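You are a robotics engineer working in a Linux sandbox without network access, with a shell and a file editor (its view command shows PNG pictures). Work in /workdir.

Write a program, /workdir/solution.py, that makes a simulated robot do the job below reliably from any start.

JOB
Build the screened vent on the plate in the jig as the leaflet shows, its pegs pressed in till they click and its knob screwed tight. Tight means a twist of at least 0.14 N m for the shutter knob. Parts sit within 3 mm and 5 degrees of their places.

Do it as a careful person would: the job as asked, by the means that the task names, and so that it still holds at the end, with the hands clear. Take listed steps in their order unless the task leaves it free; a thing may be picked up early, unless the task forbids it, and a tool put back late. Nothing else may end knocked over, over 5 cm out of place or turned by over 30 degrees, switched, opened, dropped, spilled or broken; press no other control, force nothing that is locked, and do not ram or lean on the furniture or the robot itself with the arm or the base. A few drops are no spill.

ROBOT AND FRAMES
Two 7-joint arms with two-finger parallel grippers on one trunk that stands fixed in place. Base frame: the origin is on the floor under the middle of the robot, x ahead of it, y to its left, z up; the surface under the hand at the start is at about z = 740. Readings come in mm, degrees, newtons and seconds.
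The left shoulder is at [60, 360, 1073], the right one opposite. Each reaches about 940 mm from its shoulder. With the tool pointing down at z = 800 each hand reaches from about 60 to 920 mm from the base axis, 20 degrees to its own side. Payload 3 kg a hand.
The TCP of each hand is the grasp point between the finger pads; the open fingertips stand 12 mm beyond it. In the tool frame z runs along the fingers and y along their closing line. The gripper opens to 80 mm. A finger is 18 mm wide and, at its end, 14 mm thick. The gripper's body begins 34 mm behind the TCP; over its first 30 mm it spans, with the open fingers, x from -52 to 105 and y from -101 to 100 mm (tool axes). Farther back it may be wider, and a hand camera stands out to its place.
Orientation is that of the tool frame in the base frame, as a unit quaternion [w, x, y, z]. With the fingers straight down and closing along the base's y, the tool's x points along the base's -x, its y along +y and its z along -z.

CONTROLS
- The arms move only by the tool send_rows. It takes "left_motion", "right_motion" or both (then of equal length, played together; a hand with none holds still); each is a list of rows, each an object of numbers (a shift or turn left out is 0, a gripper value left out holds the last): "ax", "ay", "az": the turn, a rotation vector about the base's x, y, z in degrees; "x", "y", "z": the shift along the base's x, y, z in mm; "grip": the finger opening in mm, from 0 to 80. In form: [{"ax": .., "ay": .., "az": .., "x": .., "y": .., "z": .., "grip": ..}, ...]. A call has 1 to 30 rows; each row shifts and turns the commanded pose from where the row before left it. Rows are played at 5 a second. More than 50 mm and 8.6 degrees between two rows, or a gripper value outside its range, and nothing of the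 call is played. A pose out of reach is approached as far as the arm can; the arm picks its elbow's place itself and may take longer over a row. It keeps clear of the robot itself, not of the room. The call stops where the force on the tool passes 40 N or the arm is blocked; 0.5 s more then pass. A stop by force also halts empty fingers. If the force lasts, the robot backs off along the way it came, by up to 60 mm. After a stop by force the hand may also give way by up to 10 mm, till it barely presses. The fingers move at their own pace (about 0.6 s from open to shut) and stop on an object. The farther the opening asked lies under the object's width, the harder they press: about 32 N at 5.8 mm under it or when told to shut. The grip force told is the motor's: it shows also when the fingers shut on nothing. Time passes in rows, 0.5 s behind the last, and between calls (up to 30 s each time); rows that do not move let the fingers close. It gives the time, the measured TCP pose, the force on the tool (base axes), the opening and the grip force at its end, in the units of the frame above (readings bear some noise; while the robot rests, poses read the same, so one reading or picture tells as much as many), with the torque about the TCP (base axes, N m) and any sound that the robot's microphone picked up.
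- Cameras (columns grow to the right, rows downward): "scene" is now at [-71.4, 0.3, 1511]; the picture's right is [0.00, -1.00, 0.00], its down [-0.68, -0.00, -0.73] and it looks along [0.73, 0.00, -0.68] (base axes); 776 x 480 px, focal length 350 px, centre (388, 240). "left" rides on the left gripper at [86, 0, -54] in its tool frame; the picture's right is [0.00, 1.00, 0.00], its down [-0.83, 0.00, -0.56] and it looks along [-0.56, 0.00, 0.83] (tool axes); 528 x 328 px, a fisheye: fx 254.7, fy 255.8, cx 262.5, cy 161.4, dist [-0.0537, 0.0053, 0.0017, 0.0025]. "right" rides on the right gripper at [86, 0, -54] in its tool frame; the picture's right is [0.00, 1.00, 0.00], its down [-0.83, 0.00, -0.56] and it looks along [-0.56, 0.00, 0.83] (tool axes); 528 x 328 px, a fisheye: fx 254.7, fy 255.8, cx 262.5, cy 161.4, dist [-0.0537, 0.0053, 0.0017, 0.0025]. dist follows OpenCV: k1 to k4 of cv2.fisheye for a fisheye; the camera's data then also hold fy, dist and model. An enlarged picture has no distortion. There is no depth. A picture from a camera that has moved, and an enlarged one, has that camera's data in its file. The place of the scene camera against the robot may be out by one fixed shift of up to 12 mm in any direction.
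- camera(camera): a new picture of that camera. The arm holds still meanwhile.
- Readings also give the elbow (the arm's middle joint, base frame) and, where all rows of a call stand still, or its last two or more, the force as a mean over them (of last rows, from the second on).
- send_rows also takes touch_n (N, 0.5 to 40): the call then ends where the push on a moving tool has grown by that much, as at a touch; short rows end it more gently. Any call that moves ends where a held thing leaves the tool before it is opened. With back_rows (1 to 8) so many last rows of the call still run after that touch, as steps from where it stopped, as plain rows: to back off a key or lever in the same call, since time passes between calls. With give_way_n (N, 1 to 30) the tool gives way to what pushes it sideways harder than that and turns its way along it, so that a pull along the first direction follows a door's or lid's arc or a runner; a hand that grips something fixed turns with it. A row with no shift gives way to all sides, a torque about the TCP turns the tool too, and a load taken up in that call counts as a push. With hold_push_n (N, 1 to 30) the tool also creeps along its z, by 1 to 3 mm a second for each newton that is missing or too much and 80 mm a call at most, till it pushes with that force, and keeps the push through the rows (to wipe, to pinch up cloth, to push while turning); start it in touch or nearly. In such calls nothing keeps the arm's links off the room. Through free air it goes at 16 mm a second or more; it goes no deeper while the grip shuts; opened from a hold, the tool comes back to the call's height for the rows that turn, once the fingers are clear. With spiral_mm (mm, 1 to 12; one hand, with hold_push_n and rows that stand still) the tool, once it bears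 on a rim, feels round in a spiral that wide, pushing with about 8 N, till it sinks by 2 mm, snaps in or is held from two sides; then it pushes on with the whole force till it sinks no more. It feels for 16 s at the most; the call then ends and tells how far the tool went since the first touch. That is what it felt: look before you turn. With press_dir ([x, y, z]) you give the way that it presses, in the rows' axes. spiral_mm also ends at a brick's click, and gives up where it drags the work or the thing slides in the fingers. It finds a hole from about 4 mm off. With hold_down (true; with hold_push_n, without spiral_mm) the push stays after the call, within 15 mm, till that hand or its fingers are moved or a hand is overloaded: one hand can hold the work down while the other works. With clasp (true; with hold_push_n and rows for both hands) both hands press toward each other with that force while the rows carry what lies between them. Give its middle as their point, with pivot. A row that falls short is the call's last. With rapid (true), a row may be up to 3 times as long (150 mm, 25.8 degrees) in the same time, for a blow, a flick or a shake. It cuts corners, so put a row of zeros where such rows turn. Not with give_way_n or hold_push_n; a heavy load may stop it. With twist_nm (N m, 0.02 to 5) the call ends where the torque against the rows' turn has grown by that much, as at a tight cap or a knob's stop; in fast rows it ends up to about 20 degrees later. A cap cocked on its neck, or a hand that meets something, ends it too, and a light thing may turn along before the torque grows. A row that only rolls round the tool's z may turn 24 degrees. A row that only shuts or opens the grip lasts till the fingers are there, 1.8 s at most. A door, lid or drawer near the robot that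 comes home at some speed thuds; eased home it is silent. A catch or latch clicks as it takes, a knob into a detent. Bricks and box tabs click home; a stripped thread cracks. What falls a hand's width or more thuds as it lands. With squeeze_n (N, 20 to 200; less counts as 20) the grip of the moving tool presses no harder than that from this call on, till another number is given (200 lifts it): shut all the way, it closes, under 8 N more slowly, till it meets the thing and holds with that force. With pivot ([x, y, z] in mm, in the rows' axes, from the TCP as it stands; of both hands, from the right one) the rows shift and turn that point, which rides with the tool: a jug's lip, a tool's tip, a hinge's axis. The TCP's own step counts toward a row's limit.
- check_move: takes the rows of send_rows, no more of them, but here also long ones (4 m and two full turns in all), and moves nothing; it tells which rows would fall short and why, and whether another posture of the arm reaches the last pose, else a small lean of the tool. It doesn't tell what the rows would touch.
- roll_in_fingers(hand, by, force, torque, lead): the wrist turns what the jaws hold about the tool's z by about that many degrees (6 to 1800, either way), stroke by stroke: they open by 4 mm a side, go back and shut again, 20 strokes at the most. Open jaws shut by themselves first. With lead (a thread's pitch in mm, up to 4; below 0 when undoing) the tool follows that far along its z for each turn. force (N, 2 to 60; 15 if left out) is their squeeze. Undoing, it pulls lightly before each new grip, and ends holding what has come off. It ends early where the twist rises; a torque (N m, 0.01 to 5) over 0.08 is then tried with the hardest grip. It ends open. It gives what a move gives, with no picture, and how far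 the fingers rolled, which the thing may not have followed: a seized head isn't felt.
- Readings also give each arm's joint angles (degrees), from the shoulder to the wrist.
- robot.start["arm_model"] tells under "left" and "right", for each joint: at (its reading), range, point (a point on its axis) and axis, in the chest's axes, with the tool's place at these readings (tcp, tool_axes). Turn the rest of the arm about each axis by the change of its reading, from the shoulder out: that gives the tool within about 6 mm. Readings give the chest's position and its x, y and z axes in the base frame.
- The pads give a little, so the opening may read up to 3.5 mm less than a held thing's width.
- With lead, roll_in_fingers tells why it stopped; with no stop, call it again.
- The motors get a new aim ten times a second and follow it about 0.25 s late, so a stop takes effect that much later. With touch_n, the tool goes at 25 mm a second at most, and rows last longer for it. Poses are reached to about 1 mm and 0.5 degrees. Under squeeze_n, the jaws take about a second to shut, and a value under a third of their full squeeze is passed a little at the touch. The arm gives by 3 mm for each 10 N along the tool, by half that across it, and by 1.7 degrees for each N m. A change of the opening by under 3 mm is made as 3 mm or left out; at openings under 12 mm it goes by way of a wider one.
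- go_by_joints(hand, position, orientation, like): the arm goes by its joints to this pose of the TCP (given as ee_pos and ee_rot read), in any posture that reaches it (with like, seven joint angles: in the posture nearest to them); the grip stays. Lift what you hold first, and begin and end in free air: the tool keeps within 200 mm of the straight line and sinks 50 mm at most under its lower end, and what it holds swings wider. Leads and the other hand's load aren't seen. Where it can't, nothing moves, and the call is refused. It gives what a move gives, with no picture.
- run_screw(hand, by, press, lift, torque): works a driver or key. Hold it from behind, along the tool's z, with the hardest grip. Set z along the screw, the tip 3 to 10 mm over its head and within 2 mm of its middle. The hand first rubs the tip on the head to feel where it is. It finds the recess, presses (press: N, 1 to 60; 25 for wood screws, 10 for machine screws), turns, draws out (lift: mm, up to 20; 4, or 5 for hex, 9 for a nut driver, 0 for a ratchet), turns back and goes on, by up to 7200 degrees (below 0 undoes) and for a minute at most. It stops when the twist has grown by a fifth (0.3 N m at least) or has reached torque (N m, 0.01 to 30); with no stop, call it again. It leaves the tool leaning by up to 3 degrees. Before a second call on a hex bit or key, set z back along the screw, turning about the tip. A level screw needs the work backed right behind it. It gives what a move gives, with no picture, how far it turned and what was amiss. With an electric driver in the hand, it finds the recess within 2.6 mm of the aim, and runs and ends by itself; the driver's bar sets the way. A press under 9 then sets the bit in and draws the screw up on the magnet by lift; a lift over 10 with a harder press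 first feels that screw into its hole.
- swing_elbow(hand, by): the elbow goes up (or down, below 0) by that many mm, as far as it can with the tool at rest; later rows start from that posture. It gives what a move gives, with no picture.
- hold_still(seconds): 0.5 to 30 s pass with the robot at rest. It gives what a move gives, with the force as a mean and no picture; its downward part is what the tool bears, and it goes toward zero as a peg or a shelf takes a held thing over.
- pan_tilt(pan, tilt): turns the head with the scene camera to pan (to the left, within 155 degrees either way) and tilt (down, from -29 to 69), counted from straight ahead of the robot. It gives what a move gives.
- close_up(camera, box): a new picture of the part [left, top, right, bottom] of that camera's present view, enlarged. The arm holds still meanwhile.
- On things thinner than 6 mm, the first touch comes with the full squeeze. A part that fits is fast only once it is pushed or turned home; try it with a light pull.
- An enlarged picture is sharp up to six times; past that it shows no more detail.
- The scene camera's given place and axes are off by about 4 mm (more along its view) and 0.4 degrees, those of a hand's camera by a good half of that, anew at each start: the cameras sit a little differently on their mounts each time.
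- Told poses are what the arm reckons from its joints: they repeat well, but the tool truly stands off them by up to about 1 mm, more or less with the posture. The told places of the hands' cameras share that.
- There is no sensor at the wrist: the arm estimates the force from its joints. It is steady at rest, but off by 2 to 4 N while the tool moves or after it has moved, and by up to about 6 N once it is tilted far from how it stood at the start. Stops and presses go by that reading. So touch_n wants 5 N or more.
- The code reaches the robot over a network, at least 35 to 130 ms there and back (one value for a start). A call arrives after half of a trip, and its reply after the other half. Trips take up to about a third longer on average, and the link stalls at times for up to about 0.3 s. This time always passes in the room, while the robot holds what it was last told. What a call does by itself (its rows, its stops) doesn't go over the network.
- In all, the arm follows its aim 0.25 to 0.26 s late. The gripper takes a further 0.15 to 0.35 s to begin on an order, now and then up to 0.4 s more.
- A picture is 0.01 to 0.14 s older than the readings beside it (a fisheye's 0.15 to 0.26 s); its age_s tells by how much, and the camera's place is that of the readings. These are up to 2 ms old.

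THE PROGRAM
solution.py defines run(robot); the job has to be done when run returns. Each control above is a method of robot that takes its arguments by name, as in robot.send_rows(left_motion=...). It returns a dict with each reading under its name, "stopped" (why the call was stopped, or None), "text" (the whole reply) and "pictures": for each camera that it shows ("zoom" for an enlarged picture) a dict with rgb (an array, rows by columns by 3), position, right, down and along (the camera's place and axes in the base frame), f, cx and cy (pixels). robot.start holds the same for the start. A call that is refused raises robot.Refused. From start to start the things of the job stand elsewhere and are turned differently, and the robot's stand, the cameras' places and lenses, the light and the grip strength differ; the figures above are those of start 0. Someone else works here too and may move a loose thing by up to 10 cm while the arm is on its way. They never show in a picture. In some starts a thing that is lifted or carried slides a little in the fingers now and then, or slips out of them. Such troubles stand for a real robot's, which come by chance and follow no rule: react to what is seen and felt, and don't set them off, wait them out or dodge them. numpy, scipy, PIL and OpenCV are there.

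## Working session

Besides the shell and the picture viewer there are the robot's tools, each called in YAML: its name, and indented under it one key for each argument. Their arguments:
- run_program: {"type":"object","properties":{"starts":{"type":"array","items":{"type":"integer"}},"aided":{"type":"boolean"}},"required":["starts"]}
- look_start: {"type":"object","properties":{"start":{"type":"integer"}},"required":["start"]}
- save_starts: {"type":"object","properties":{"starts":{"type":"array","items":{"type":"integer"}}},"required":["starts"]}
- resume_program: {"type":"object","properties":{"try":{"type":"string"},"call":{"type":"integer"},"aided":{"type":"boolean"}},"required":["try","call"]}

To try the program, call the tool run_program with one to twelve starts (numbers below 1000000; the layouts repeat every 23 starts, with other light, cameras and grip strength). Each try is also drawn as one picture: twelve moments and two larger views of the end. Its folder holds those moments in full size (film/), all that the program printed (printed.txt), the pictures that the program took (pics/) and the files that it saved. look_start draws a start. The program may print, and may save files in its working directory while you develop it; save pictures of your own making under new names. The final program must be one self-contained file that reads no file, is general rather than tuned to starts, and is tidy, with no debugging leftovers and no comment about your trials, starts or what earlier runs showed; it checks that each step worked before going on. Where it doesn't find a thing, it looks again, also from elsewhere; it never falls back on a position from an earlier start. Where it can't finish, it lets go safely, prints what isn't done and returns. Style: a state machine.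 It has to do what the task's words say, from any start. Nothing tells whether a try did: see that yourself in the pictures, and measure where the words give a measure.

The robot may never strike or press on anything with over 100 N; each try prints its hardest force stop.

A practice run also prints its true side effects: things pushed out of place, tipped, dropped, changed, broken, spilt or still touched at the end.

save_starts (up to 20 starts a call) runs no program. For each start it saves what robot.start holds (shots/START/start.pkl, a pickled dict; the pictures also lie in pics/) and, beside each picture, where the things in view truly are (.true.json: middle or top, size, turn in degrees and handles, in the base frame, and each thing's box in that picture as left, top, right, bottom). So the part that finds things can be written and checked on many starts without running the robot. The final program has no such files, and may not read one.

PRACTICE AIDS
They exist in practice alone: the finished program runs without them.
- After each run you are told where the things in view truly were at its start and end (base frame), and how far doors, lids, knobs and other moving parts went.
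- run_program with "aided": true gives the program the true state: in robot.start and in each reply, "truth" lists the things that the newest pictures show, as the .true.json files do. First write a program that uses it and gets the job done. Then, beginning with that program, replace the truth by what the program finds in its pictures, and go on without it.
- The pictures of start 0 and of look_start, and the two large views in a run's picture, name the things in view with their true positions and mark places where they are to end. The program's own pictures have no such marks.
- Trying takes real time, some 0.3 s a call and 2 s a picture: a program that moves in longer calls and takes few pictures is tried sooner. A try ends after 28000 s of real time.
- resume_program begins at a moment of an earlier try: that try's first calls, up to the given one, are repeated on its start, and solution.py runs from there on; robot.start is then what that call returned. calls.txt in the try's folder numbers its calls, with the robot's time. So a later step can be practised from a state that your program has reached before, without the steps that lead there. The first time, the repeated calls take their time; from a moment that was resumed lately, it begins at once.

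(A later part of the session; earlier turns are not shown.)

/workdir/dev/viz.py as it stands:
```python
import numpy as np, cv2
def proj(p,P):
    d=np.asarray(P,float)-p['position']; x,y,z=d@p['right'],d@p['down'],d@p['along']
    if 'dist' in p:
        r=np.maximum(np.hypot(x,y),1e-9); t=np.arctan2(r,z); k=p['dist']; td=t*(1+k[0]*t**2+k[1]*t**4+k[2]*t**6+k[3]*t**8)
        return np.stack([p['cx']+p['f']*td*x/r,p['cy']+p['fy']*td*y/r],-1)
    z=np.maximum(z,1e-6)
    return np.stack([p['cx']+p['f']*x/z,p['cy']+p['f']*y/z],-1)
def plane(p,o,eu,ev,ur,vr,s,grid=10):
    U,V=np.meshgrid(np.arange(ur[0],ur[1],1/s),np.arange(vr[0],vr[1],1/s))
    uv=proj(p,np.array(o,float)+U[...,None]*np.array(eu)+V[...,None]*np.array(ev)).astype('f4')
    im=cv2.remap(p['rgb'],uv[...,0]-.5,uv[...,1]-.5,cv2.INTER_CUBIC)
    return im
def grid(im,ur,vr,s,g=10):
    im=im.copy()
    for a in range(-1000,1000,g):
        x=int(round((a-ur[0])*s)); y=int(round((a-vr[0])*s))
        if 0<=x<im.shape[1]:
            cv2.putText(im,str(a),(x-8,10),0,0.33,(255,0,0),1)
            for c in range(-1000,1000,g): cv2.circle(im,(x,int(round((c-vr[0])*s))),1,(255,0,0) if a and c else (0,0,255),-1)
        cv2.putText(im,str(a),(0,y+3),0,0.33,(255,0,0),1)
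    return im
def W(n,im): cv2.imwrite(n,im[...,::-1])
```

View /tmp/a.png

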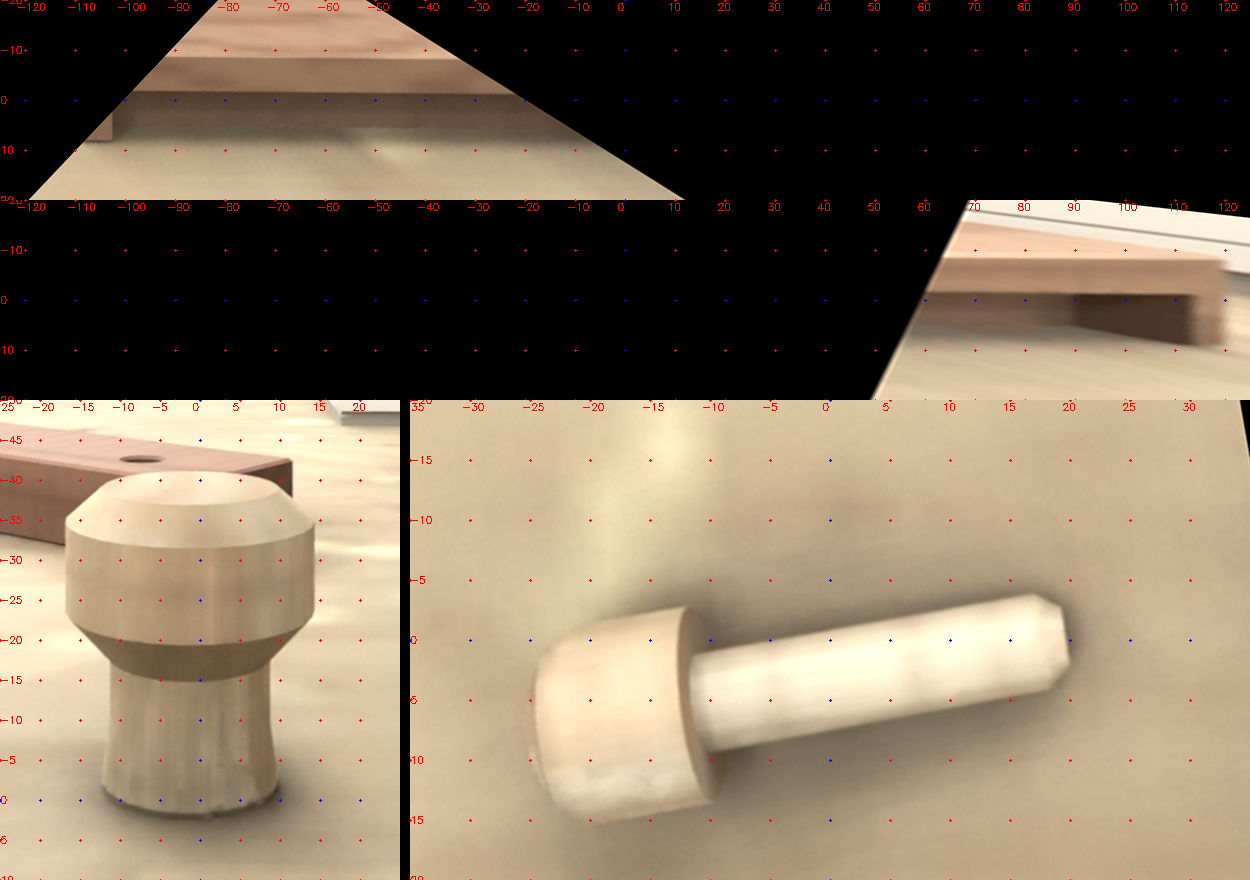

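run_program:
  starts: [0,1,3,4,5,7,11,18]
  aided: true

```text
start 0: the program crashed; ended at 7 s after 14 calls; force stops 0; side effects: none; picture: runs/007_start0/film.png
truly, at the start (base frame, mm): insect screen middle [810.0, 188.0, 756.0], turned 0.0 degrees; slotted shutter middle [726.0, 310.0, 759.0], turned 122.0 degrees; rebated guide middle [778.0, -210.0, 749.0], turned -4.0 degrees; rebated guide middle [844.0, -379.0, 749.0], turned 128.0 degrees; headed peg middle [572.0, -110.0, 747.0], turned -136.0 degrees; headed peg middle [591.0, -180.0, 747.0], turned -86.0 degrees; headed peg middle [593.0, 170.0, 747.0], turned -179.0 degrees; headed peg middle [700.0, -29.0, 747.0], turned -73.0 degrees; shutter knob middle [657.0, -303.0, 758.0], turned -9.0 degrees; vent plate middle [810.0, -30.0, 760.0], turned -90.0 degrees
truly, at the end (base frame, mm): insect screen middle [810.0, 188.0, 756.0], turned 0.0 degrees; slotted shutter middle [726.0, 310.0, 759.0], turned 122.0 degrees; rebated guide middle [778.0, -210.0, 749.0], turned -4.0 degrees; rebated guide middle [844.0, -379.0, 749.0], turned 128.0 degrees; headed peg middle [572.0, -110.0, 747.0], turned -136.0 degrees; headed peg middle [591.0, -180.0, 747.0], turned -86.0 degrees; headed peg middle [593.0, 170.0, 747.0], turned -179.0 degrees; headed peg middle [700.0, -29.0, 747.0], turned -73.0 degrees; shutter knob middle [657.0, -303.0, 758.0], turned -9.0 degrees
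Traceback (most recent call last):
  File "solution.py", line 30, in run
    out['fingers'].append(zoom(h,np.array([p+R@[x,y,z] for x in (-10,10) for y in ((sg*38,sg*60) if sg else (-36,36)) for z in (-10,13)])))
                          ~~~~^^^^^^^^^^^^^^^^^^^^^^^^^^^^^^^^^^^^^^^^^^^^^^^^^^^^^^^^^^^^^^^^^^^^^^^^^^^^^^^^^^^^^^^^^^^^^^^^^^^^^^^^^^^^
  File "solution.py", line 14, in zoom
    if h!='scene': z['tool']=b.pose(h); z['gap']=r[h+'_finger_gap']
                                                 ~^^^^^^^^^^^^^^^^^
KeyError: 'left_finger_gap'

start 1: the program crashed; ended at 7 s after 14 calls; force stops 0; side effects: none; picture: runs/007_start1/film.png
truly, at the start (base frame, mm): insect screen middle [810.0, 188.0, 756.0], turned 0.0 degrees; slotted shutter middle [802.0, 299.0, 765.0], turned 171.0 degrees; rebated guide middle [744.0, -237.0, 749.0], turned -7.0 degrees; rebated guide middle [770.0, -346.0, 749.0], turned -177.0 degrees; headed peg middle [501.0, -7.0, 747.0], turned 150.0 degrees; headed peg middle [655.0, -167.0, 747.0], turned -167.0 degrees; headed peg middle [679.0, 106.0, 749.0], turned 37.0 degrees; headed peg middle [754.0, 148.0, 747.0], turned 149.0 degrees; shutter knob middle [615.0, 34.0, 758.0], turned -25.0 degrees; vent plate middle [810.0, -30.0, 760.0], turned -90.0 degrees
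truly, at the end (base frame, mm): insect screen middle [810.0, 188.0, 756.0], turned 0.0 degrees; slotted shutter middle [802.0, 299.0, 765.0], turned 171.0 degrees; rebated guide middle [744.0, -237.0, 749.0], turned -7.0 degrees; rebated guide middle [770.0, -346.0, 749.0], turned -177.0 degrees; headed peg middle [501.0, -7.0, 747.0], turned 150.0 degrees; headed peg middle [655.0, -167.0, 747.0], turned -167.0 degrees; headed peg middle [679.0, 106.0, 749.0], turned 37.0 degrees; headed peg middle [754.0, 148.0, 747.0], turned 149.0 degrees; shutter knob middle [615.0, 34.0, 758.0], turned -25.0 degrees
Traceback (most recent call last):
  File "solution.py", line 30, in run
    out['fingers'].append(zoom(h,np.array([p+R@[x,y,z] for x in (-10,10) for y in ((sg*38,sg*60) if sg else (-36,36)) for z in (-10,13)])))
                          ~~~~^^^^^^^^^^^^^^^^^^^^^^^^^^^^^^^^^^^^^^^^^^^^^^^^^^^^^^^^^^^^^^^^^^^^^^^^^^^^^^^^^^^^^^^^^^^^^^^^^^^^^^^^^^^^
  File "solution.py", line 14, in zoom
    if h!='scene': z['tool']=b.pose(h); z['gap']=r[h+'_finger_gap']
                                                 ~^^^^^^^^^^^^^^^^^
KeyError: 'left_finger_gap'

start 3: the program crashed; ended at 7 s after 14 calls; force stops 0; side effects: none; picture: runs/007_start3/film.png
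truly, at the start (base frame, mm): insect screen middle [810.0, 188.0, 756.0], turned 0.0 degrees; slotted shutter middle [897.0, 292.0, 753.0], turned -59.0 degrees; rebated guide middle [800.0, -225.0, 749.0], turned 0.0 degrees; rebated guide middle [742.0, -372.0, 749.0], turned 135.0 degrees; headed peg middle [801.0, 256.0, 752.0], turned -32.0 degrees; headed peg middle [587.0, -202.0, 747.0], turned -57.0 degrees; headed peg middle [574.0, 1.0, 747.0], turned -164.0 degrees; headed peg middle [655.0, 102.0, 750.0], turned 72.0 degrees; shutter knob middle [780.0, 122.0, 758.0], turned -176.0 degrees; vent plate middle [810.0, -30.0, 760.0], turned -90.0 degrees
truly, at the end (base frame, mm): insect screen middle [810.0, 188.0, 756.0], turned 0.0 degrees; slotted shutter middle [897.0, 292.0, 753.0], turned -59.0 degrees; rebated guide middle [800.0, -225.0, 749.0], turned 0.0 degrees; rebated guide middle [742.0, -372.0, 749.0], turned 135.0 degrees; headed peg middle [801.0, 256.0, 752.0], turned -32.0 degrees; headed peg middle [587.0, -202.0, 747.0], turned -57.0 degrees; headed peg middle [574.0, 1.0, 747.0], turned -164.0 degrees; headed peg middle [655.0, 102.0, 750.0], turned 72.0 degrees; shutter knob middle [780.0, 122.0, 758.0], turned -176.0 degrees
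Traceback (most recent call last):
  File "solution.py", line 30, in run
    out['fingers'].append(zoom(h,np.array([p+R@[x,y,z] for x in (-10,10) for y in ((sg*38,sg*60) if sg else (-36,36)) for z in (-10,13)])))
                          ~~~~^^^^^^^^^^^^^^^^^^^^^^^^^^^^^^^^^^^^^^^^^^^^^^^^^^^^^^^^^^^^^^^^^^^^^^^^^^^^^^^^^^^^^^^^^^^^^^^^^^^^^^^^^^^^
  File "solution.py", line 14, in zoom
    if h!='scene': z['tool']=b.pose(h); z['gap']=r[h+'_finger_gap']
                                                 ~^^^^^^^^^^^^^^^^^
KeyError: 'left_finger_gap'

start 4: the program crashed; ended at 7 s after 14 calls; force stops 0; side effects: none; picture: runs/007_start4/film.png
truly, at the start (base frame, mm): insect screen middle [810.0, 388.0, 756.0], turned 0.0 degrees; slotted shutter middle [790.0, 492.0, 765.0], turned -46.0 degrees; rebated guide middle [700.0, -37.0, 749.0], turned 8.0 degrees; rebated guide middle [800.0, -134.0, 749.0], turned 12.0 degrees; headed peg middle [662.0, 94.0, 749.0], turned -36.0 degrees; headed peg middle [667.0, 393.0, 747.0], turned -145.0 degrees; headed peg middle [751.0, 317.0, 754.0], turned 115.0 degrees; headed peg middle [625.0, 202.0, 747.0], turned -140.0 degrees; shutter knob middle [909.0, 194.0, 758.0], turned -14.0 degrees
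truly, at the end (base frame, mm): insect screen middle [810.0, 388.0, 756.0], turned 0.0 degrees; slotted shutter middle [790.0, 492.0, 765.0], turned -46.0 degrees; rebated guide middle [700.0, -37.0, 749.0], turned 8.0 degrees; rebated guide middle [800.0, -134.0, 749.0], turned 12.0 degrees; headed peg middle [662.0, 94.0, 749.0], turned -36.0 degrees; headed peg middle [667.0, 393.0, 747.0], turned -145.0 degrees; headed peg middle [751.0, 317.0, 754.0], turned 115.0 degrees; headed peg middle [625.0, 202.0, 747.0], turned -140.0 degrees; shutter knob middle [909.0, 194.0, 758.0], turned -14.0 degrees
Traceback (most recent call last):
  File "solution.py", line 30, in run
    out['fingers'].append(zoom(h,np.array([p+R@[x,y,z] for x in (-10,10) for y in ((sg*38,sg*60) if sg else (-36,36)) for z in (-10,13)])))
                          ~~~~^^^^^^^^^^^^^^^^^^^^^^^^^^^^^^^^^^^^^^^^^^^^^^^^^^^^^^^^^^^^^^^^^^^^^^^^^^^^^^^^^^^^^^^^^^^^^^^^^^^^^^^^^^^^
  File "solution.py", line 14, in zoom
    if h!='scene': z['tool']=b.pose(h); z['gap']=r[h+'_finger_gap']
                                                 ~^^^^^^^^^^^^^^^^^
KeyError: 'left_finger_gap'

start 5: the program crashed; ended at 8 s after 14 calls; force stops 0; side effects: none; picture: runs/007_start5/film.png
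truly, at the start (base frame, mm): insect screen middle [810.0, 188.0, 756.0], turned 0.0 degrees; slotted shutter middle [794.0, 332.0, 760.0], turned 161.0 degrees; rebated guide middle [748.0, -208.0, 749.0], turned -10.0 degrees; rebated guide middle [860.0, -324.0, 749.0], turned -177.0 degrees; headed peg middle [758.0, 243.0, 747.0], turned 137.0 degrees; headed peg middle [700.0, 151.0, 747.0], turned -58.0 degrees; headed peg middle [634.0, -5.0, 747.0], turned 74.0 degrees; headed peg middle [709.0, -13.0, 747.0], turned -145.0 degrees; shutter knob middle [563.0, 84.0, 758.0], turned -51.0 degrees; vent plate middle [810.0, -30.0, 760.0], turned -90.0 degrees
truly, at the end (base frame, mm): insect screen middle [810.0, 188.0, 756.0], turned 0.0 degrees; slotted shutter middle [794.0, 332.0, 760.0], turned 161.0 degrees; rebated guide middle [748.0, -208.0, 749.0], turned -10.0 degrees; rebated guide middle [860.0, -324.0, 749.0], turned -177.0 degrees; headed peg middle [758.0, 243.0, 747.0], turned 137.0 degrees; headed peg middle [700.0, 151.0, 747.0], turned -58.0 degrees; headed peg middle [634.0, -5.0, 747.0], turned 74.0 degrees; headed peg middle [709.0, -13.0, 747.0], turned -145.0 degrees; shutter knob middle [563.0, 84.0, 758.0], turned -51.0 degrees
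Traceback (most recent call last):
  File "solution.py", line 30, in run
    out['fingers'].append(zoom(h,np.array([p+R@[x,y,z] for x in (-10,10) for y in ((sg*38,sg*60) if sg else (-36,36)) for z in (-10,13)])))
                          ~~~~^^^^^^^^^^^^^^^^^^^^^^^^^^^^^^^^^^^^^^^^^^^^^^^^^^^^^^^^^^^^^^^^^^^^^^^^^^^^^^^^^^^^^^^^^^^^^^^^^^^^^^^^^^^^
  File "solution.py", line 14, in zoom
    if h!='scene': z['tool']=b.pose(h); z['gap']=r[h+'_finger_gap']
                                                 ~^^^^^^^^^^^^^^^^^
KeyError: 'left_finger_gap'

start 7: the program crashed; ended at 8 s after 14 calls; force stops 0; side effects: none; picture: runs/007_start7/film.png
truly, at the start (base frame, mm): insect screen middle [810.0, 188.0, 756.0], turned 0.0 degrees; slotted shutter middle [789.0, 319.0, 762.0], turned -36.0 degrees; rebated guide middle [821.0, -232.0, 749.0], turned 1.0 degrees; rebated guide middle [826.0, -409.0, 749.0], turned -145.0 degrees; headed peg middle [713.0, 83.0, 752.0], turned 165.0 degrees; headed peg middle [592.0, 92.0, 747.0], turned 123.0 degrees; headed peg middle [555.0, -166.0, 747.0], turned 107.0 degrees; headed peg middle [915.0, -137.0, 747.0], turned 14.0 degrees; shutter knob middle [582.0, -42.0, 758.0], turned 150.0 degrees; vent plate middle [810.0, -30.0, 760.0], turned -90.0 degrees
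truly, at the end (base frame, mm): insect screen middle [810.0, 188.0, 756.0], turned 0.0 degrees; slotted shutter middle [789.0, 319.0, 762.0], turned -36.0 degrees; rebated guide middle [821.0, -232.0, 749.0], turned 1.0 degrees; rebated guide middle [826.0, -409.0, 749.0], turned -145.0 degrees; headed peg middle [713.0, 83.0, 752.0], turned 165.0 degrees; headed peg middle [592.0, 92.0, 747.0], turned 123.0 degrees; headed peg middle [555.0, -166.0, 747.0], turned 107.0 degrees; shutter knob middle [582.0, -42.0, 758.0], turned 150.0 degrees
Traceback (most recent call last):
  File "solution.py", line 30, in run
    out['fingers'].append(zoom(h,np.array([p+R@[x,y,z] for x in (-10,10) for y in ((sg*38,sg*60) if sg else (-36,36)) for z in (-10,13)])))
                          ~~~~^^^^^^^^^^^^^^^^^^^^^^^^^^^^^^^^^^^^^^^^^^^^^^^^^^^^^^^^^^^^^^^^^^^^^^^^^^^^^^^^^^^^^^^^^^^^^^^^^^^^^^^^^^^^
  File "solution.py", line 14, in zoom
    if h!='scene': z['tool']=b.pose(h); z['gap']=r[h+'_finger_gap']
                                                 ~^^^^^^^^^^^^^^^^^
KeyError: 'left_finger_gap'

start 11: the program crashed; ended at 8 s after 14 calls; force stops 0; side effects: none; picture: runs/007_start11/film.png
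truly, at the start (base frame, mm): insect screen middle [810.0, 138.0, 756.0], turned 0.0 degrees; slotted shutter middle [744.0, 275.0, 754.0], turned -147.0 degrees; rebated guide middle [795.0, -275.0, 749.0], turned -13.0 degrees; rebated guide middle [882.0, -407.0, 749.0], turned -166.0 degrees; headed peg middle [595.0, -139.0, 747.0], turned 133.0 degrees; headed peg middle [707.0, -18.0, 747.0], turned 147.0 degrees; headed peg middle [685.0, 148.0, 747.0], turned 132.0 degrees; headed peg middle [709.0, -86.0, 747.0], turned -14.0 degrees; shutter knob middle [591.0, -213.0, 758.0], turned -135.0 degrees; vent plate middle [810.0, -80.0, 760.0], turned -90.0 degrees
truly, at the end (base frame, mm): insect screen middle [810.0, 138.0, 756.0], turned 0.0 degrees; slotted shutter middle [744.0, 275.0, 754.0], turned -147.0 degrees; rebated guide middle [795.0, -275.0, 749.0], turned -13.0 degrees; rebated guide middle [882.0, -407.0, 749.0], turned -166.0 degrees; headed peg middle [595.0, -139.0, 747.0], turned 133.0 degrees; headed peg middle [707.0, -18.0, 747.0], turned 147.0 degrees; headed peg middle [685.0, 148.0, 747.0], turned 132.0 degrees; headed peg middle [709.0, -86.0, 747.0], turned -14.0 degrees; shutter knob middle [591.0, -213.0, 758.0], turned -135.0 degrees
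Traceback (most recent call last):
  File "solution.py", line 30, in run
    out['fingers'].append(zoom(h,np.array([p+R@[x,y,z] for x in (-10,10) for y in ((sg*38,sg*60) if sg else (-36,36)) for z in (-10,13)])))
                          ~~~~^^^^^^^^^^^^^^^^^^^^^^^^^^^^^^^^^^^^^^^^^^^^^^^^^^^^^^^^^^^^^^^^^^^^^^^^^^^^^^^^^^^^^^^^^^^^^^^^^^^^^^^^^^^^
  File "solution.py", line 14, in zoom
    if h!='scene': z['tool']=b.pose(h); z['gap']=r[h+'_finger_gap']
                                                 ~^^^^^^^^^^^^^^^^^
KeyError: 'left_finger_gap'

start 18: the program crashed; ended at 7 s after 14 calls; force stops 0; side effects: none; picture: runs/007_start18/film.png
truly, at the start (base frame, mm): insect screen middle [810.0, 288.0, 756.0], turned 0.0 degrees; slotted shutter middle [879.0, 409.0, 761.0], turned 6.0 degrees; rebated guide middle [791.0, -118.0, 749.0], turned 2.0 degrees; rebated guide middle [845.0, -187.0, 749.0], turned 176.0 degrees; headed peg middle [693.0, 370.0, 747.0], turned 122.0 degrees; headed peg middle [822.0, 236.0, 749.0], turned -83.0 degrees; headed peg middle [655.0, -44.0, 747.0], turned -96.0 degrees; headed peg middle [624.0, 164.0, 747.0], turned 131.0 degrees; shutter knob middle [749.0, -292.0, 758.0], turned -68.0 degrees; vent plate middle [810.0, 70.0, 760.0], turned -90.0 degrees
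truly, at the end (base frame, mm): insect screen middle [810.0, 288.0, 756.0], turned 0.0 degrees; slotted shutter middle [879.0, 409.0, 761.0], turned 6.0 degrees; rebated guide middle [791.0, -118.0, 749.0], turned 2.0 degrees; rebated guide middle [845.0, -187.0, 749.0], turned 176.0 degrees; headed peg middle [693.0, 370.0, 747.0], turned 122.0 degrees; headed peg middle [822.0, 236.0, 749.0], turned -83.0 degrees; headed peg middle [655.0, -44.0, 747.0], turned -96.0 degrees; headed peg middle [624.0, 164.0, 747.0], turned 131.0 degrees; shutter knob middle [749.0, -292.0, 758.0], turned -68.0 degrees
Traceback (most recent call last):
  File "solution.py", line 30, in run
    out['fingers'].append(zoom(h,np.array([p+R@[x,y,z] for x in (-10,10) for y in ((sg*38,sg*60) if sg else (-36,36)) for z in (-10,13)])))
                          ~~~~^^^^^^^^^^^^^^^^^^^^^^^^^^^^^^^^^^^^^^^^^^^^^^^^^^^^^^^^^^^^^^^^^^^^^^^^^^^^^^^^^^^^^^^^^^^^^^^^^^^^^^^^^^^^
  File "solution.py", line 14, in zoom
    if h!='scene': z['tool']=b.pose(h); z['gap']=r[h+'_finger_gap']
                                                 ~^^^^^^^^^^^^^^^^^
KeyError: 'left_finger_gap'
```

```bash
df -h /workdir | tail -1; du -sh /workdir/runs
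```

```text
/dev/vda        252G  1.6G   80G   2% /
197M	/workdir/runs
```

```bash
cd /workdir
rm -rf runs/007*; sed -i "s/z\['gap'\]=r\[h+'_finger_gap'\]/z['gap']=b.last[h+'_finger_gap']/" solution.py
```

```text
(no output)
```

run_program:
  starts: [0]
  aided: true

```text
start 0: the program ran to its end; ended at 53 s after 46 calls; force stops 0; side effects: none; picture: runs/008_start0/film.png
truly, at the start (base frame, mm): insect screen middle [810.0, 188.0, 756.0], turned 0.0 degrees; slotted shutter middle [726.0, 310.0, 759.0], turned 122.0 degrees; rebated guide middle [778.0, -210.0, 749.0], turned -4.0 degrees; rebated guide middle [844.0, -379.0, 749.0], turned 128.0 degrees; headed peg middle [572.0, -110.0, 747.0], turned -136.0 degrees; headed peg middle [591.0, -180.0, 747.0], turned -86.0 degrees; headed peg middle [593.0, 170.0, 747.0], turned -179.0 degrees; headed peg middle [700.0, -29.0, 747.0], turned -73.0 degrees; shutter knob middle [657.0, -303.0, 758.0], turned -9.0 degrees; vent plate middle [810.0, -30.0, 760.0], turned -90.0 degrees
truly, at the end (base frame, mm): insect screen middle [810.0, 188.0, 756.0], turned 0.0 degrees; slotted shutter middle [726.0, 310.0, 759.0], turned 122.0 degrees; rebated guide middle [778.0, -210.0, 749.0], turned -4.0 degrees; rebated guide middle [844.0, -379.0, 749.0], turned 128.0 degrees; headed peg middle [572.0, -110.0, 747.0], turned -136.0 degrees; headed peg middle [591.0, -180.0, 747.0], turned -86.0 degrees; headed peg middle [593.0, 170.0, 747.0], turned -179.0 degrees; headed peg middle [700.0, -29.0, 747.0], turned -73.0 degrees; shutter knob middle [657.0, -303.0, 758.0], turned -9.0 degrees
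```

```bash
cd /workdir; cat > /tmp/c.py <<'EOF'
import pickle,sys,glob; sys.path.insert(0,'/workdir/dev')
from lib import *
from viz import *
d=pickle.load(open(glob.glob('runs/008_start0/data.pkl')[0],'rb'))
for z in d['looks']+d['fingers']:
    p,R=z['tool']; print(z['hand'],np.round(R.T@(z['position']-p),2),np.round(R.T@z['along'],4),np.round(R.T@z['right'],4),z['f'],z['gap'])
print([z['f'] for z in d['tiles']],d['wide']['f'])
W('/tmp/a.png',np.hstack([z['rgb'] for z in d['fingers'][3:]]))
EOF
python3 /tmp/c.py
```

```text
left [ 85.36   0.25 -54.98] [-5.624e-01  8.000e-04  8.269e-01] [-5.0e-04  1.0e+00 -1.4e-03] 414.7 80.0
left [ 85.51   0.49 -55.03] [-0.5619  0.001   0.8272] [-0.0019  1.0001 -0.0023] 389.7 80.0
left [ 85.45  -0.33 -54.72] [-0.5631  0.0015  0.8265] [ 6.0e-04  1.0e+00 -1.5e-03] 759.3 80.0
right [ 85.27  -0.49 -55.36] [-0.5616  0.0018  0.8274] [-2.0e-04  1.0e+00 -2.4e-03] 370.5 80.0
right [ 85.55  -0.3  -55.03] [-0.5637  0.002   0.8259] [-7.0e-04  1.0e+00 -2.9e-03] 971.3 80.0
right [ 85.54  -0.62 -55.19] [-5.615e-01  1.000e-04  8.275e-01] [-1.e-04  1.e+00 -2.e-04] 304.5 80.0
right [ 85.48  -0.18 -54.81] [-5.623e-01 -6.000e-04  8.269e-01] [-1.100e-03  9.999e-01 -1.000e-04] 762.8 80.0
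right [ 85.55  -0.24 -55.14] [-0.5619  0.001   0.8271] [-2.0e-04  1.0e+00 -1.2e-03] 716.8 80.0
right [ 85.22  -0.65 -55.23] [-5.622e-01  2.000e-04  8.270e-01] [-4.000e-04  9.999e-01 -6.000e-04] 257.5 80.0
right [ 85.71  -0.1  -54.68] [-0.5639 -0.      0.8259] [5.e-04 1.e+00 3.e-04] 714.7 80.0
left [ 8.59e+01 -7.00e-02 -5.49e+01] [-0.562  -0.0009  0.8271] [1.0e-04 1.0e+00 1.1e-03] 1128.1 80.0
left [ 8.59e+01 -7.00e-02 -5.49e+01] [-0.562  -0.0009  0.8271] [1.0e-04 1.0e+00 1.1e-03] 1142.5 80.0
left [ 85.8  -0.2 -54.8] [-0.5621 -0.0019  0.8271] [-0.0015  1.      0.0013] 566.3 40.0
right [ 86.    0.6 -54.8] [-0.5618 -0.0016  0.8273] [-0.001   1.      0.0014] 1134.6 80.0
right [ 86.    0.6 -54.8] [-0.5618 -0.0016  0.8273] [-0.001   1.      0.0014] 1142.5 80.0
right [ 86.1   0.6 -54.8] [-0.5618 -0.0017  0.8273] [-0.0011  1.      0.0014] 562.1 40.0
[1707.0, 1995.7, 1975.2, 1696.4, 2137.2, 2445.2, 2445.2, 2137.2] 635.6
```

View /tmp/a.png

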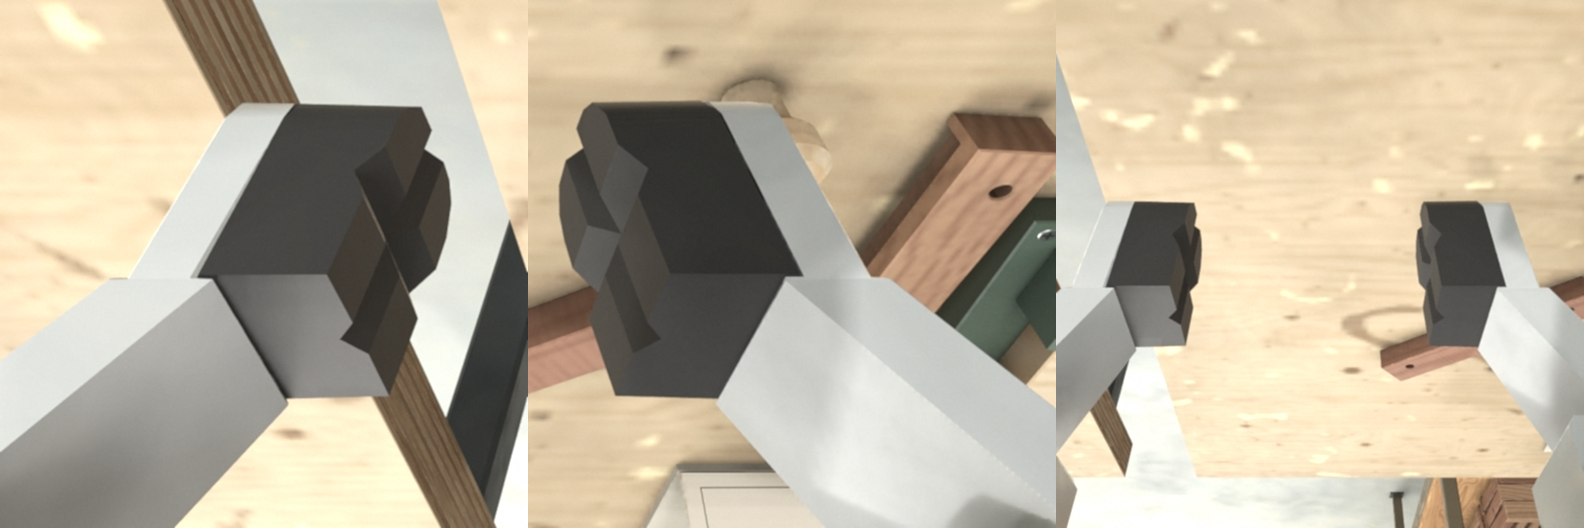

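run_program:
  starts: [24,26,27,28,30,34,41]
  aided: true

```text
start 24: the program ran to its end; ended at 50 s after 46 calls; force stops 0; side effects: none; picture: runs/009_start24/film.png
truly, at the start (base frame, mm): insect screen middle [810.0, 188.0, 756.0], turned 0.0 degrees; slotted shutter middle [802.0, 299.0, 765.0], turned 171.0 degrees; rebated guide middle [744.0, -237.0, 749.0], turned -7.0 degrees; rebated guide middle [770.0, -346.0, 749.0], turned -177.0 degrees; headed peg middle [501.0, -7.0, 747.0], turned 150.0 degrees; headed peg middle [655.0, -167.0, 747.0], turned -167.0 degrees; headed peg middle [679.0, 106.0, 749.0], turned 37.0 degrees; headed peg middle [754.0, 148.0, 747.0], turned 149.0 degrees; shutter knob middle [615.0, 34.0, 758.0], turned -25.0 degrees; vent plate middle [810.0, -30.0, 760.0], turned -90.0 degrees
truly, at the end (base frame, mm): insect screen middle [810.0, 188.0, 756.0], turned 0.0 degrees; slotted shutter middle [802.0, 299.0, 765.0], turned 171.0 degrees; rebated guide middle [744.0, -237.0, 749.0], turned -7.0 degrees; rebated guide middle [770.0, -346.0, 749.0], turned -177.0 degrees; headed peg middle [501.0, -7.0, 747.0], turned 150.0 degrees; headed peg middle [655.0, -167.0, 747.0], turned -167.0 degrees; headed peg middle [679.0, 106.0, 749.0], turned 37.0 degrees; headed peg middle [754.0, 148.0, 747.0], turned 149.0 degrees; shutter knob middle [615.0, 34.0, 758.0], turned -25.0 degrees

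start 26: the program ran to its end; ended at 51 s after 46 calls; force stops 0; side effects: none; picture: runs/009_start26/film.png
truly, at the start (base frame, mm): insect screen middle [810.0, 188.0, 756.0], turned 0.0 degrees; slotted shutter middle [897.0, 292.0, 753.0], turned -59.0 degrees; rebated guide middle [800.0, -225.0, 749.0], turned 0.0 degrees; rebated guide middle [742.0, -372.0, 749.0], turned 135.0 degrees; headed peg middle [801.0, 256.0, 752.0], turned -32.0 degrees; headed peg middle [587.0, -202.0, 747.0], turned -57.0 degrees; headed peg middle [574.0, 1.0, 747.0], turned -164.0 degrees; headed peg middle [655.0, 102.0, 750.0], turned 72.0 degrees; shutter knob middle [780.0, 122.0, 758.0], turned -176.0 degrees; vent plate middle [810.0, -30.0, 760.0], turned -90.0 degrees
truly, at the end (base frame, mm): insect screen middle [810.0, 188.0, 756.0], turned 0.0 degrees; slotted shutter middle [897.0, 292.0, 753.0], turned -59.0 degrees; rebated guide middle [800.0, -225.0, 749.0], turned 0.0 degrees; rebated guide middle [742.0, -372.0, 749.0], turned 135.0 degrees; headed peg middle [801.0, 256.0, 752.0], turned -32.0 degrees; headed peg middle [587.0, -202.0, 747.0], turned -57.0 degrees; headed peg middle [574.0, 1.0, 747.0], turned -164.0 degrees; headed peg middle [655.0, 102.0, 750.0], turned 72.0 degrees; shutter knob middle [780.0, 122.0, 758.0], turned -176.0 degrees

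start 27: the program ran to its end; ended at 51 s after 44 calls; force stops 0; side effects: none; picture: runs/009_start27/film.png
truly, at the start (base frame, mm): insect screen middle [810.0, 388.0, 756.0], turned 0.0 degrees; slotted shutter middle [790.0, 492.0, 765.0], turned -46.0 degrees; rebated guide middle [700.0, -37.0, 749.0], turned 8.0 degrees; rebated guide middle [800.0, -133.0, 749.0], turned 12.0 degrees; headed peg middle [662.0, 94.0, 749.0], turned -36.0 degrees; headed peg middle [667.0, 393.0, 747.0], turned -145.0 degrees; headed peg middle [751.0, 317.0, 754.0], turned 115.0 degrees; headed peg middle [625.0, 202.0, 747.0], turned -140.0 degrees; shutter knob middle [909.0, 194.0, 758.0], turned -14.0 degrees
truly, at the end (base frame, mm): insect screen middle [810.0, 388.0, 756.0], turned 0.0 degrees; slotted shutter middle [790.0, 492.0, 765.0], turned -46.0 degrees; rebated guide middle [700.0, -37.0, 749.0], turned 8.0 degrees; rebated guide middle [800.0, -133.0, 749.0], turned 12.0 degrees; headed peg middle [662.0, 94.0, 749.0], turned -36.0 degrees; headed peg middle [667.0, 393.0, 747.0], turned -145.0 degrees; headed peg middle [751.0, 317.0, 754.0], turned 115.0 degrees; headed peg middle [625.0, 202.0, 747.0], turned -140.0 degrees; shutter knob middle [909.0, 194.0, 758.0], turned -14.0 degrees

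start 28: the program ran to its end; ended at 50 s after 46 calls; force stops 0; side effects: none; picture: runs/009_start28/film.png
truly, at the start (base frame, mm): insect screen middle [810.0, 188.0, 756.0], turned 0.0 degrees; slotted shutter middle [794.0, 333.0, 760.0], turned 161.0 degrees; rebated guide middle [748.0, -208.0, 749.0], turned -10.0 degrees; rebated guide middle [860.0, -323.0, 749.0], turned -177.0 degrees; headed peg middle [758.0, 243.0, 747.0], turned 137.0 degrees; headed peg middle [700.0, 151.0, 747.0], turned -58.0 degrees; headed peg middle [634.0, -4.0, 747.0], turned 74.0 degrees; headed peg middle [709.0, -13.0, 747.0], turned -145.0 degrees; shutter knob middle [563.0, 84.0, 758.0], turned -51.0 degrees; vent plate middle [810.0, -30.0, 760.0], turned -90.0 degrees
truly, at the end (base frame, mm): insect screen middle [810.0, 188.0, 756.0], turned 0.0 degrees; slotted shutter middle [794.0, 333.0, 760.0], turned 161.0 degrees; rebated guide middle [748.0, -208.0, 749.0], turned -10.0 degrees; rebated guide middle [860.0, -323.0, 749.0], turned -177.0 degrees; headed peg middle [758.0, 243.0, 747.0], turned 137.0 degrees; headed peg middle [700.0, 151.0, 747.0], turned -58.0 degrees; headed peg middle [634.0, -4.0, 747.0], turned 74.0 degrees; headed peg middle [709.0, -13.0, 747.0], turned -145.0 degrees; shutter knob middle [563.0, 84.0, 758.0], turned -51.0 degrees

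start 30: the program ran to its end; ended at 54 s after 46 calls; force stops 0; side effects: none; picture: runs/009_start30/film.png
truly, at the start (base frame, mm): insect screen middle [810.0, 188.0, 756.0], turned 0.0 degrees; slotted shutter middle [789.0, 319.0, 762.0], turned -36.0 degrees; rebated guide middle [821.0, -232.0, 749.0], turned 1.0 degrees; rebated guide middle [826.0, -409.0, 749.0], turned -145.0 degrees; headed peg middle [713.0, 83.0, 752.0], turned 165.0 degrees; headed peg middle [592.0, 92.0, 747.0], turned 123.0 degrees; headed peg middle [555.0, -166.0, 747.0], turned 107.0 degrees; headed peg middle [915.0, -137.0, 747.0], turned 14.0 degrees; shutter knob middle [582.0, -42.0, 758.0], turned 150.0 degrees; vent plate middle [810.0, -30.0, 760.0], turned -90.0 degrees
truly, at the end (base frame, mm): insect screen middle [810.0, 188.0, 756.0], turned 0.0 degrees; slotted shutter middle [789.0, 319.0, 762.0], turned -36.0 degrees; rebated guide middle [821.0, -232.0, 749.0], turned 1.0 degrees; rebated guide middle [826.0, -409.0, 749.0], turned -145.0 degrees; headed peg middle [713.0, 83.0, 752.0], turned 165.0 degrees; headed peg middle [592.0, 92.0, 747.0], turned 123.0 degrees; headed peg middle [555.0, -166.0, 747.0], turned 107.0 degrees; headed peg middle [915.0, -137.0, 747.0], turned 14.0 degrees; shutter knob middle [582.0, -42.0, 758.0], turned 150.0 degrees

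start 34: the program ran to its end; ended at 51 s after 46 calls; force stops 0; side effects: none; picture: runs/009_start34/film.png
truly, at the start (base frame, mm): insect screen middle [810.0, 138.0, 756.0], turned 0.0 degrees; slotted shutter middle [744.0, 275.0, 754.0], turned -147.0 degrees; rebated guide middle [795.0, -275.0, 749.0], turned -13.0 degrees; rebated guide middle [882.0, -407.0, 749.0], turned -166.0 degrees; headed peg middle [595.0, -139.0, 747.0], turned 133.0 degrees; headed peg middle [707.0, -18.0, 747.0], turned 147.0 degrees; headed peg middle [685.0, 148.0, 747.0], turned 132.0 degrees; headed peg middle [709.0, -86.0, 747.0], turned -14.0 degrees; shutter knob middle [591.0, -213.0, 758.0], turned -135.0 degrees; vent plate middle [810.0, -80.0, 760.0], turned -90.0 degrees
truly, at the end (base frame, mm): insect screen middle [810.0, 138.0, 756.0], turned 0.0 degrees; slotted shutter middle [744.0, 275.0, 754.0], turned -147.0 degrees; rebated guide middle [795.0, -275.0, 749.0], turned -13.0 degrees; rebated guide middle [882.0, -407.0, 749.0], turned -166.0 degrees; headed peg middle [595.0, -139.0, 747.0], turned 133.0 degrees; headed peg middle [707.0, -18.0, 747.0], turned 147.0 degrees; headed peg middle [685.0, 148.0, 747.0], turned 132.0 degrees; headed peg middle [709.0, -86.0, 747.0], turned -14.0 degrees; shutter knob middle [591.0, -213.0, 758.0], turned -135.0 degrees

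start 41: the program ran to its end; ended at 51 s after 46 calls; force stops 0; side effects: none; picture: runs/009_start41/film.png
truly, at the start (base frame, mm): insect screen middle [810.0, 288.0, 756.0], turned 0.0 degrees; slotted shutter middle [879.0, 409.0, 761.0], turned 6.0 degrees; rebated guide middle [791.0, -118.0, 749.0], turned 2.0 degrees; rebated guide middle [845.0, -187.0, 749.0], turned 176.0 degrees; headed peg middle [693.0, 370.0, 747.0], turned 122.0 degrees; headed peg middle [822.0, 236.0, 749.0], turned -83.0 degrees; headed peg middle [655.0, -44.0, 747.0], turned -96.0 degrees; headed peg middle [624.0, 164.0, 747.0], turned 131.0 degrees; shutter knob middle [749.0, -292.0, 758.0], turned -68.0 degrees; vent plate middle [810.0, 70.0, 760.0], turned -90.0 degrees
truly, at the end (base frame, mm): insect screen middle [810.0, 288.0, 756.0], turned 0.0 degrees; slotted shutter middle [879.0, 409.0, 761.0], turned 6.0 degrees; rebated guide middle [791.0, -118.0, 749.0], turned 2.0 degrees; rebated guide middle [845.0, -187.0, 749.0], turned 176.0 degrees; headed peg middle [693.0, 370.0, 747.0], turned 122.0 degrees; headed peg middle [822.0, 236.0, 749.0], turned -83.0 degrees; headed peg middle [655.0, -44.0, 747.0], turned -96.0 degrees; headed peg middle [624.0, 164.0, 747.0], turned 131.0 degrees; shutter knob middle [749.0, -292.0, 758.0], turned -68.0 degrees
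```

```bash
cd /workdir; mkdir -p data; for d in runs/008_start0 runs/009_*; do cp $d/data.pkl data/${d##*start}.pkl; done; ls data
cat > /tmp/c.py <<'EOF'
import pickle,sys,glob; sys.path.insert(0,'/workdir/dev')
from viz import *
ims=[]
for f in sorted(glob.glob('data/*.pkl')):
    d=pickle.load(open(f,'rb'))
    for z in d['looks']:
        if z['thing']['name'] in('headed peg',):
            im=plane(z,z['thing']['centre'],[0,-1,0],[-1,0,0],(-50,50),(-50,50),1.9); cv2.putText(im,f[5:-4]+' %d,%d'%tuple(z['thing']['centre'][:2]),(2,12),0,.4,(255,0,0),1); ims.append(im)
while len(ims)%8: ims.append(ims[0]*0)
W('/tmp/a.png',np.vstack([np.hstack(ims[i:i+8]) for i in range(0,len(ims),8)]))
EOF
python3 /tmp/c.py
```

```text
0.pkl
24.pkl
26.pkl
27.pkl
28.pkl
30.pkl
34.pkl
41.pkl
```

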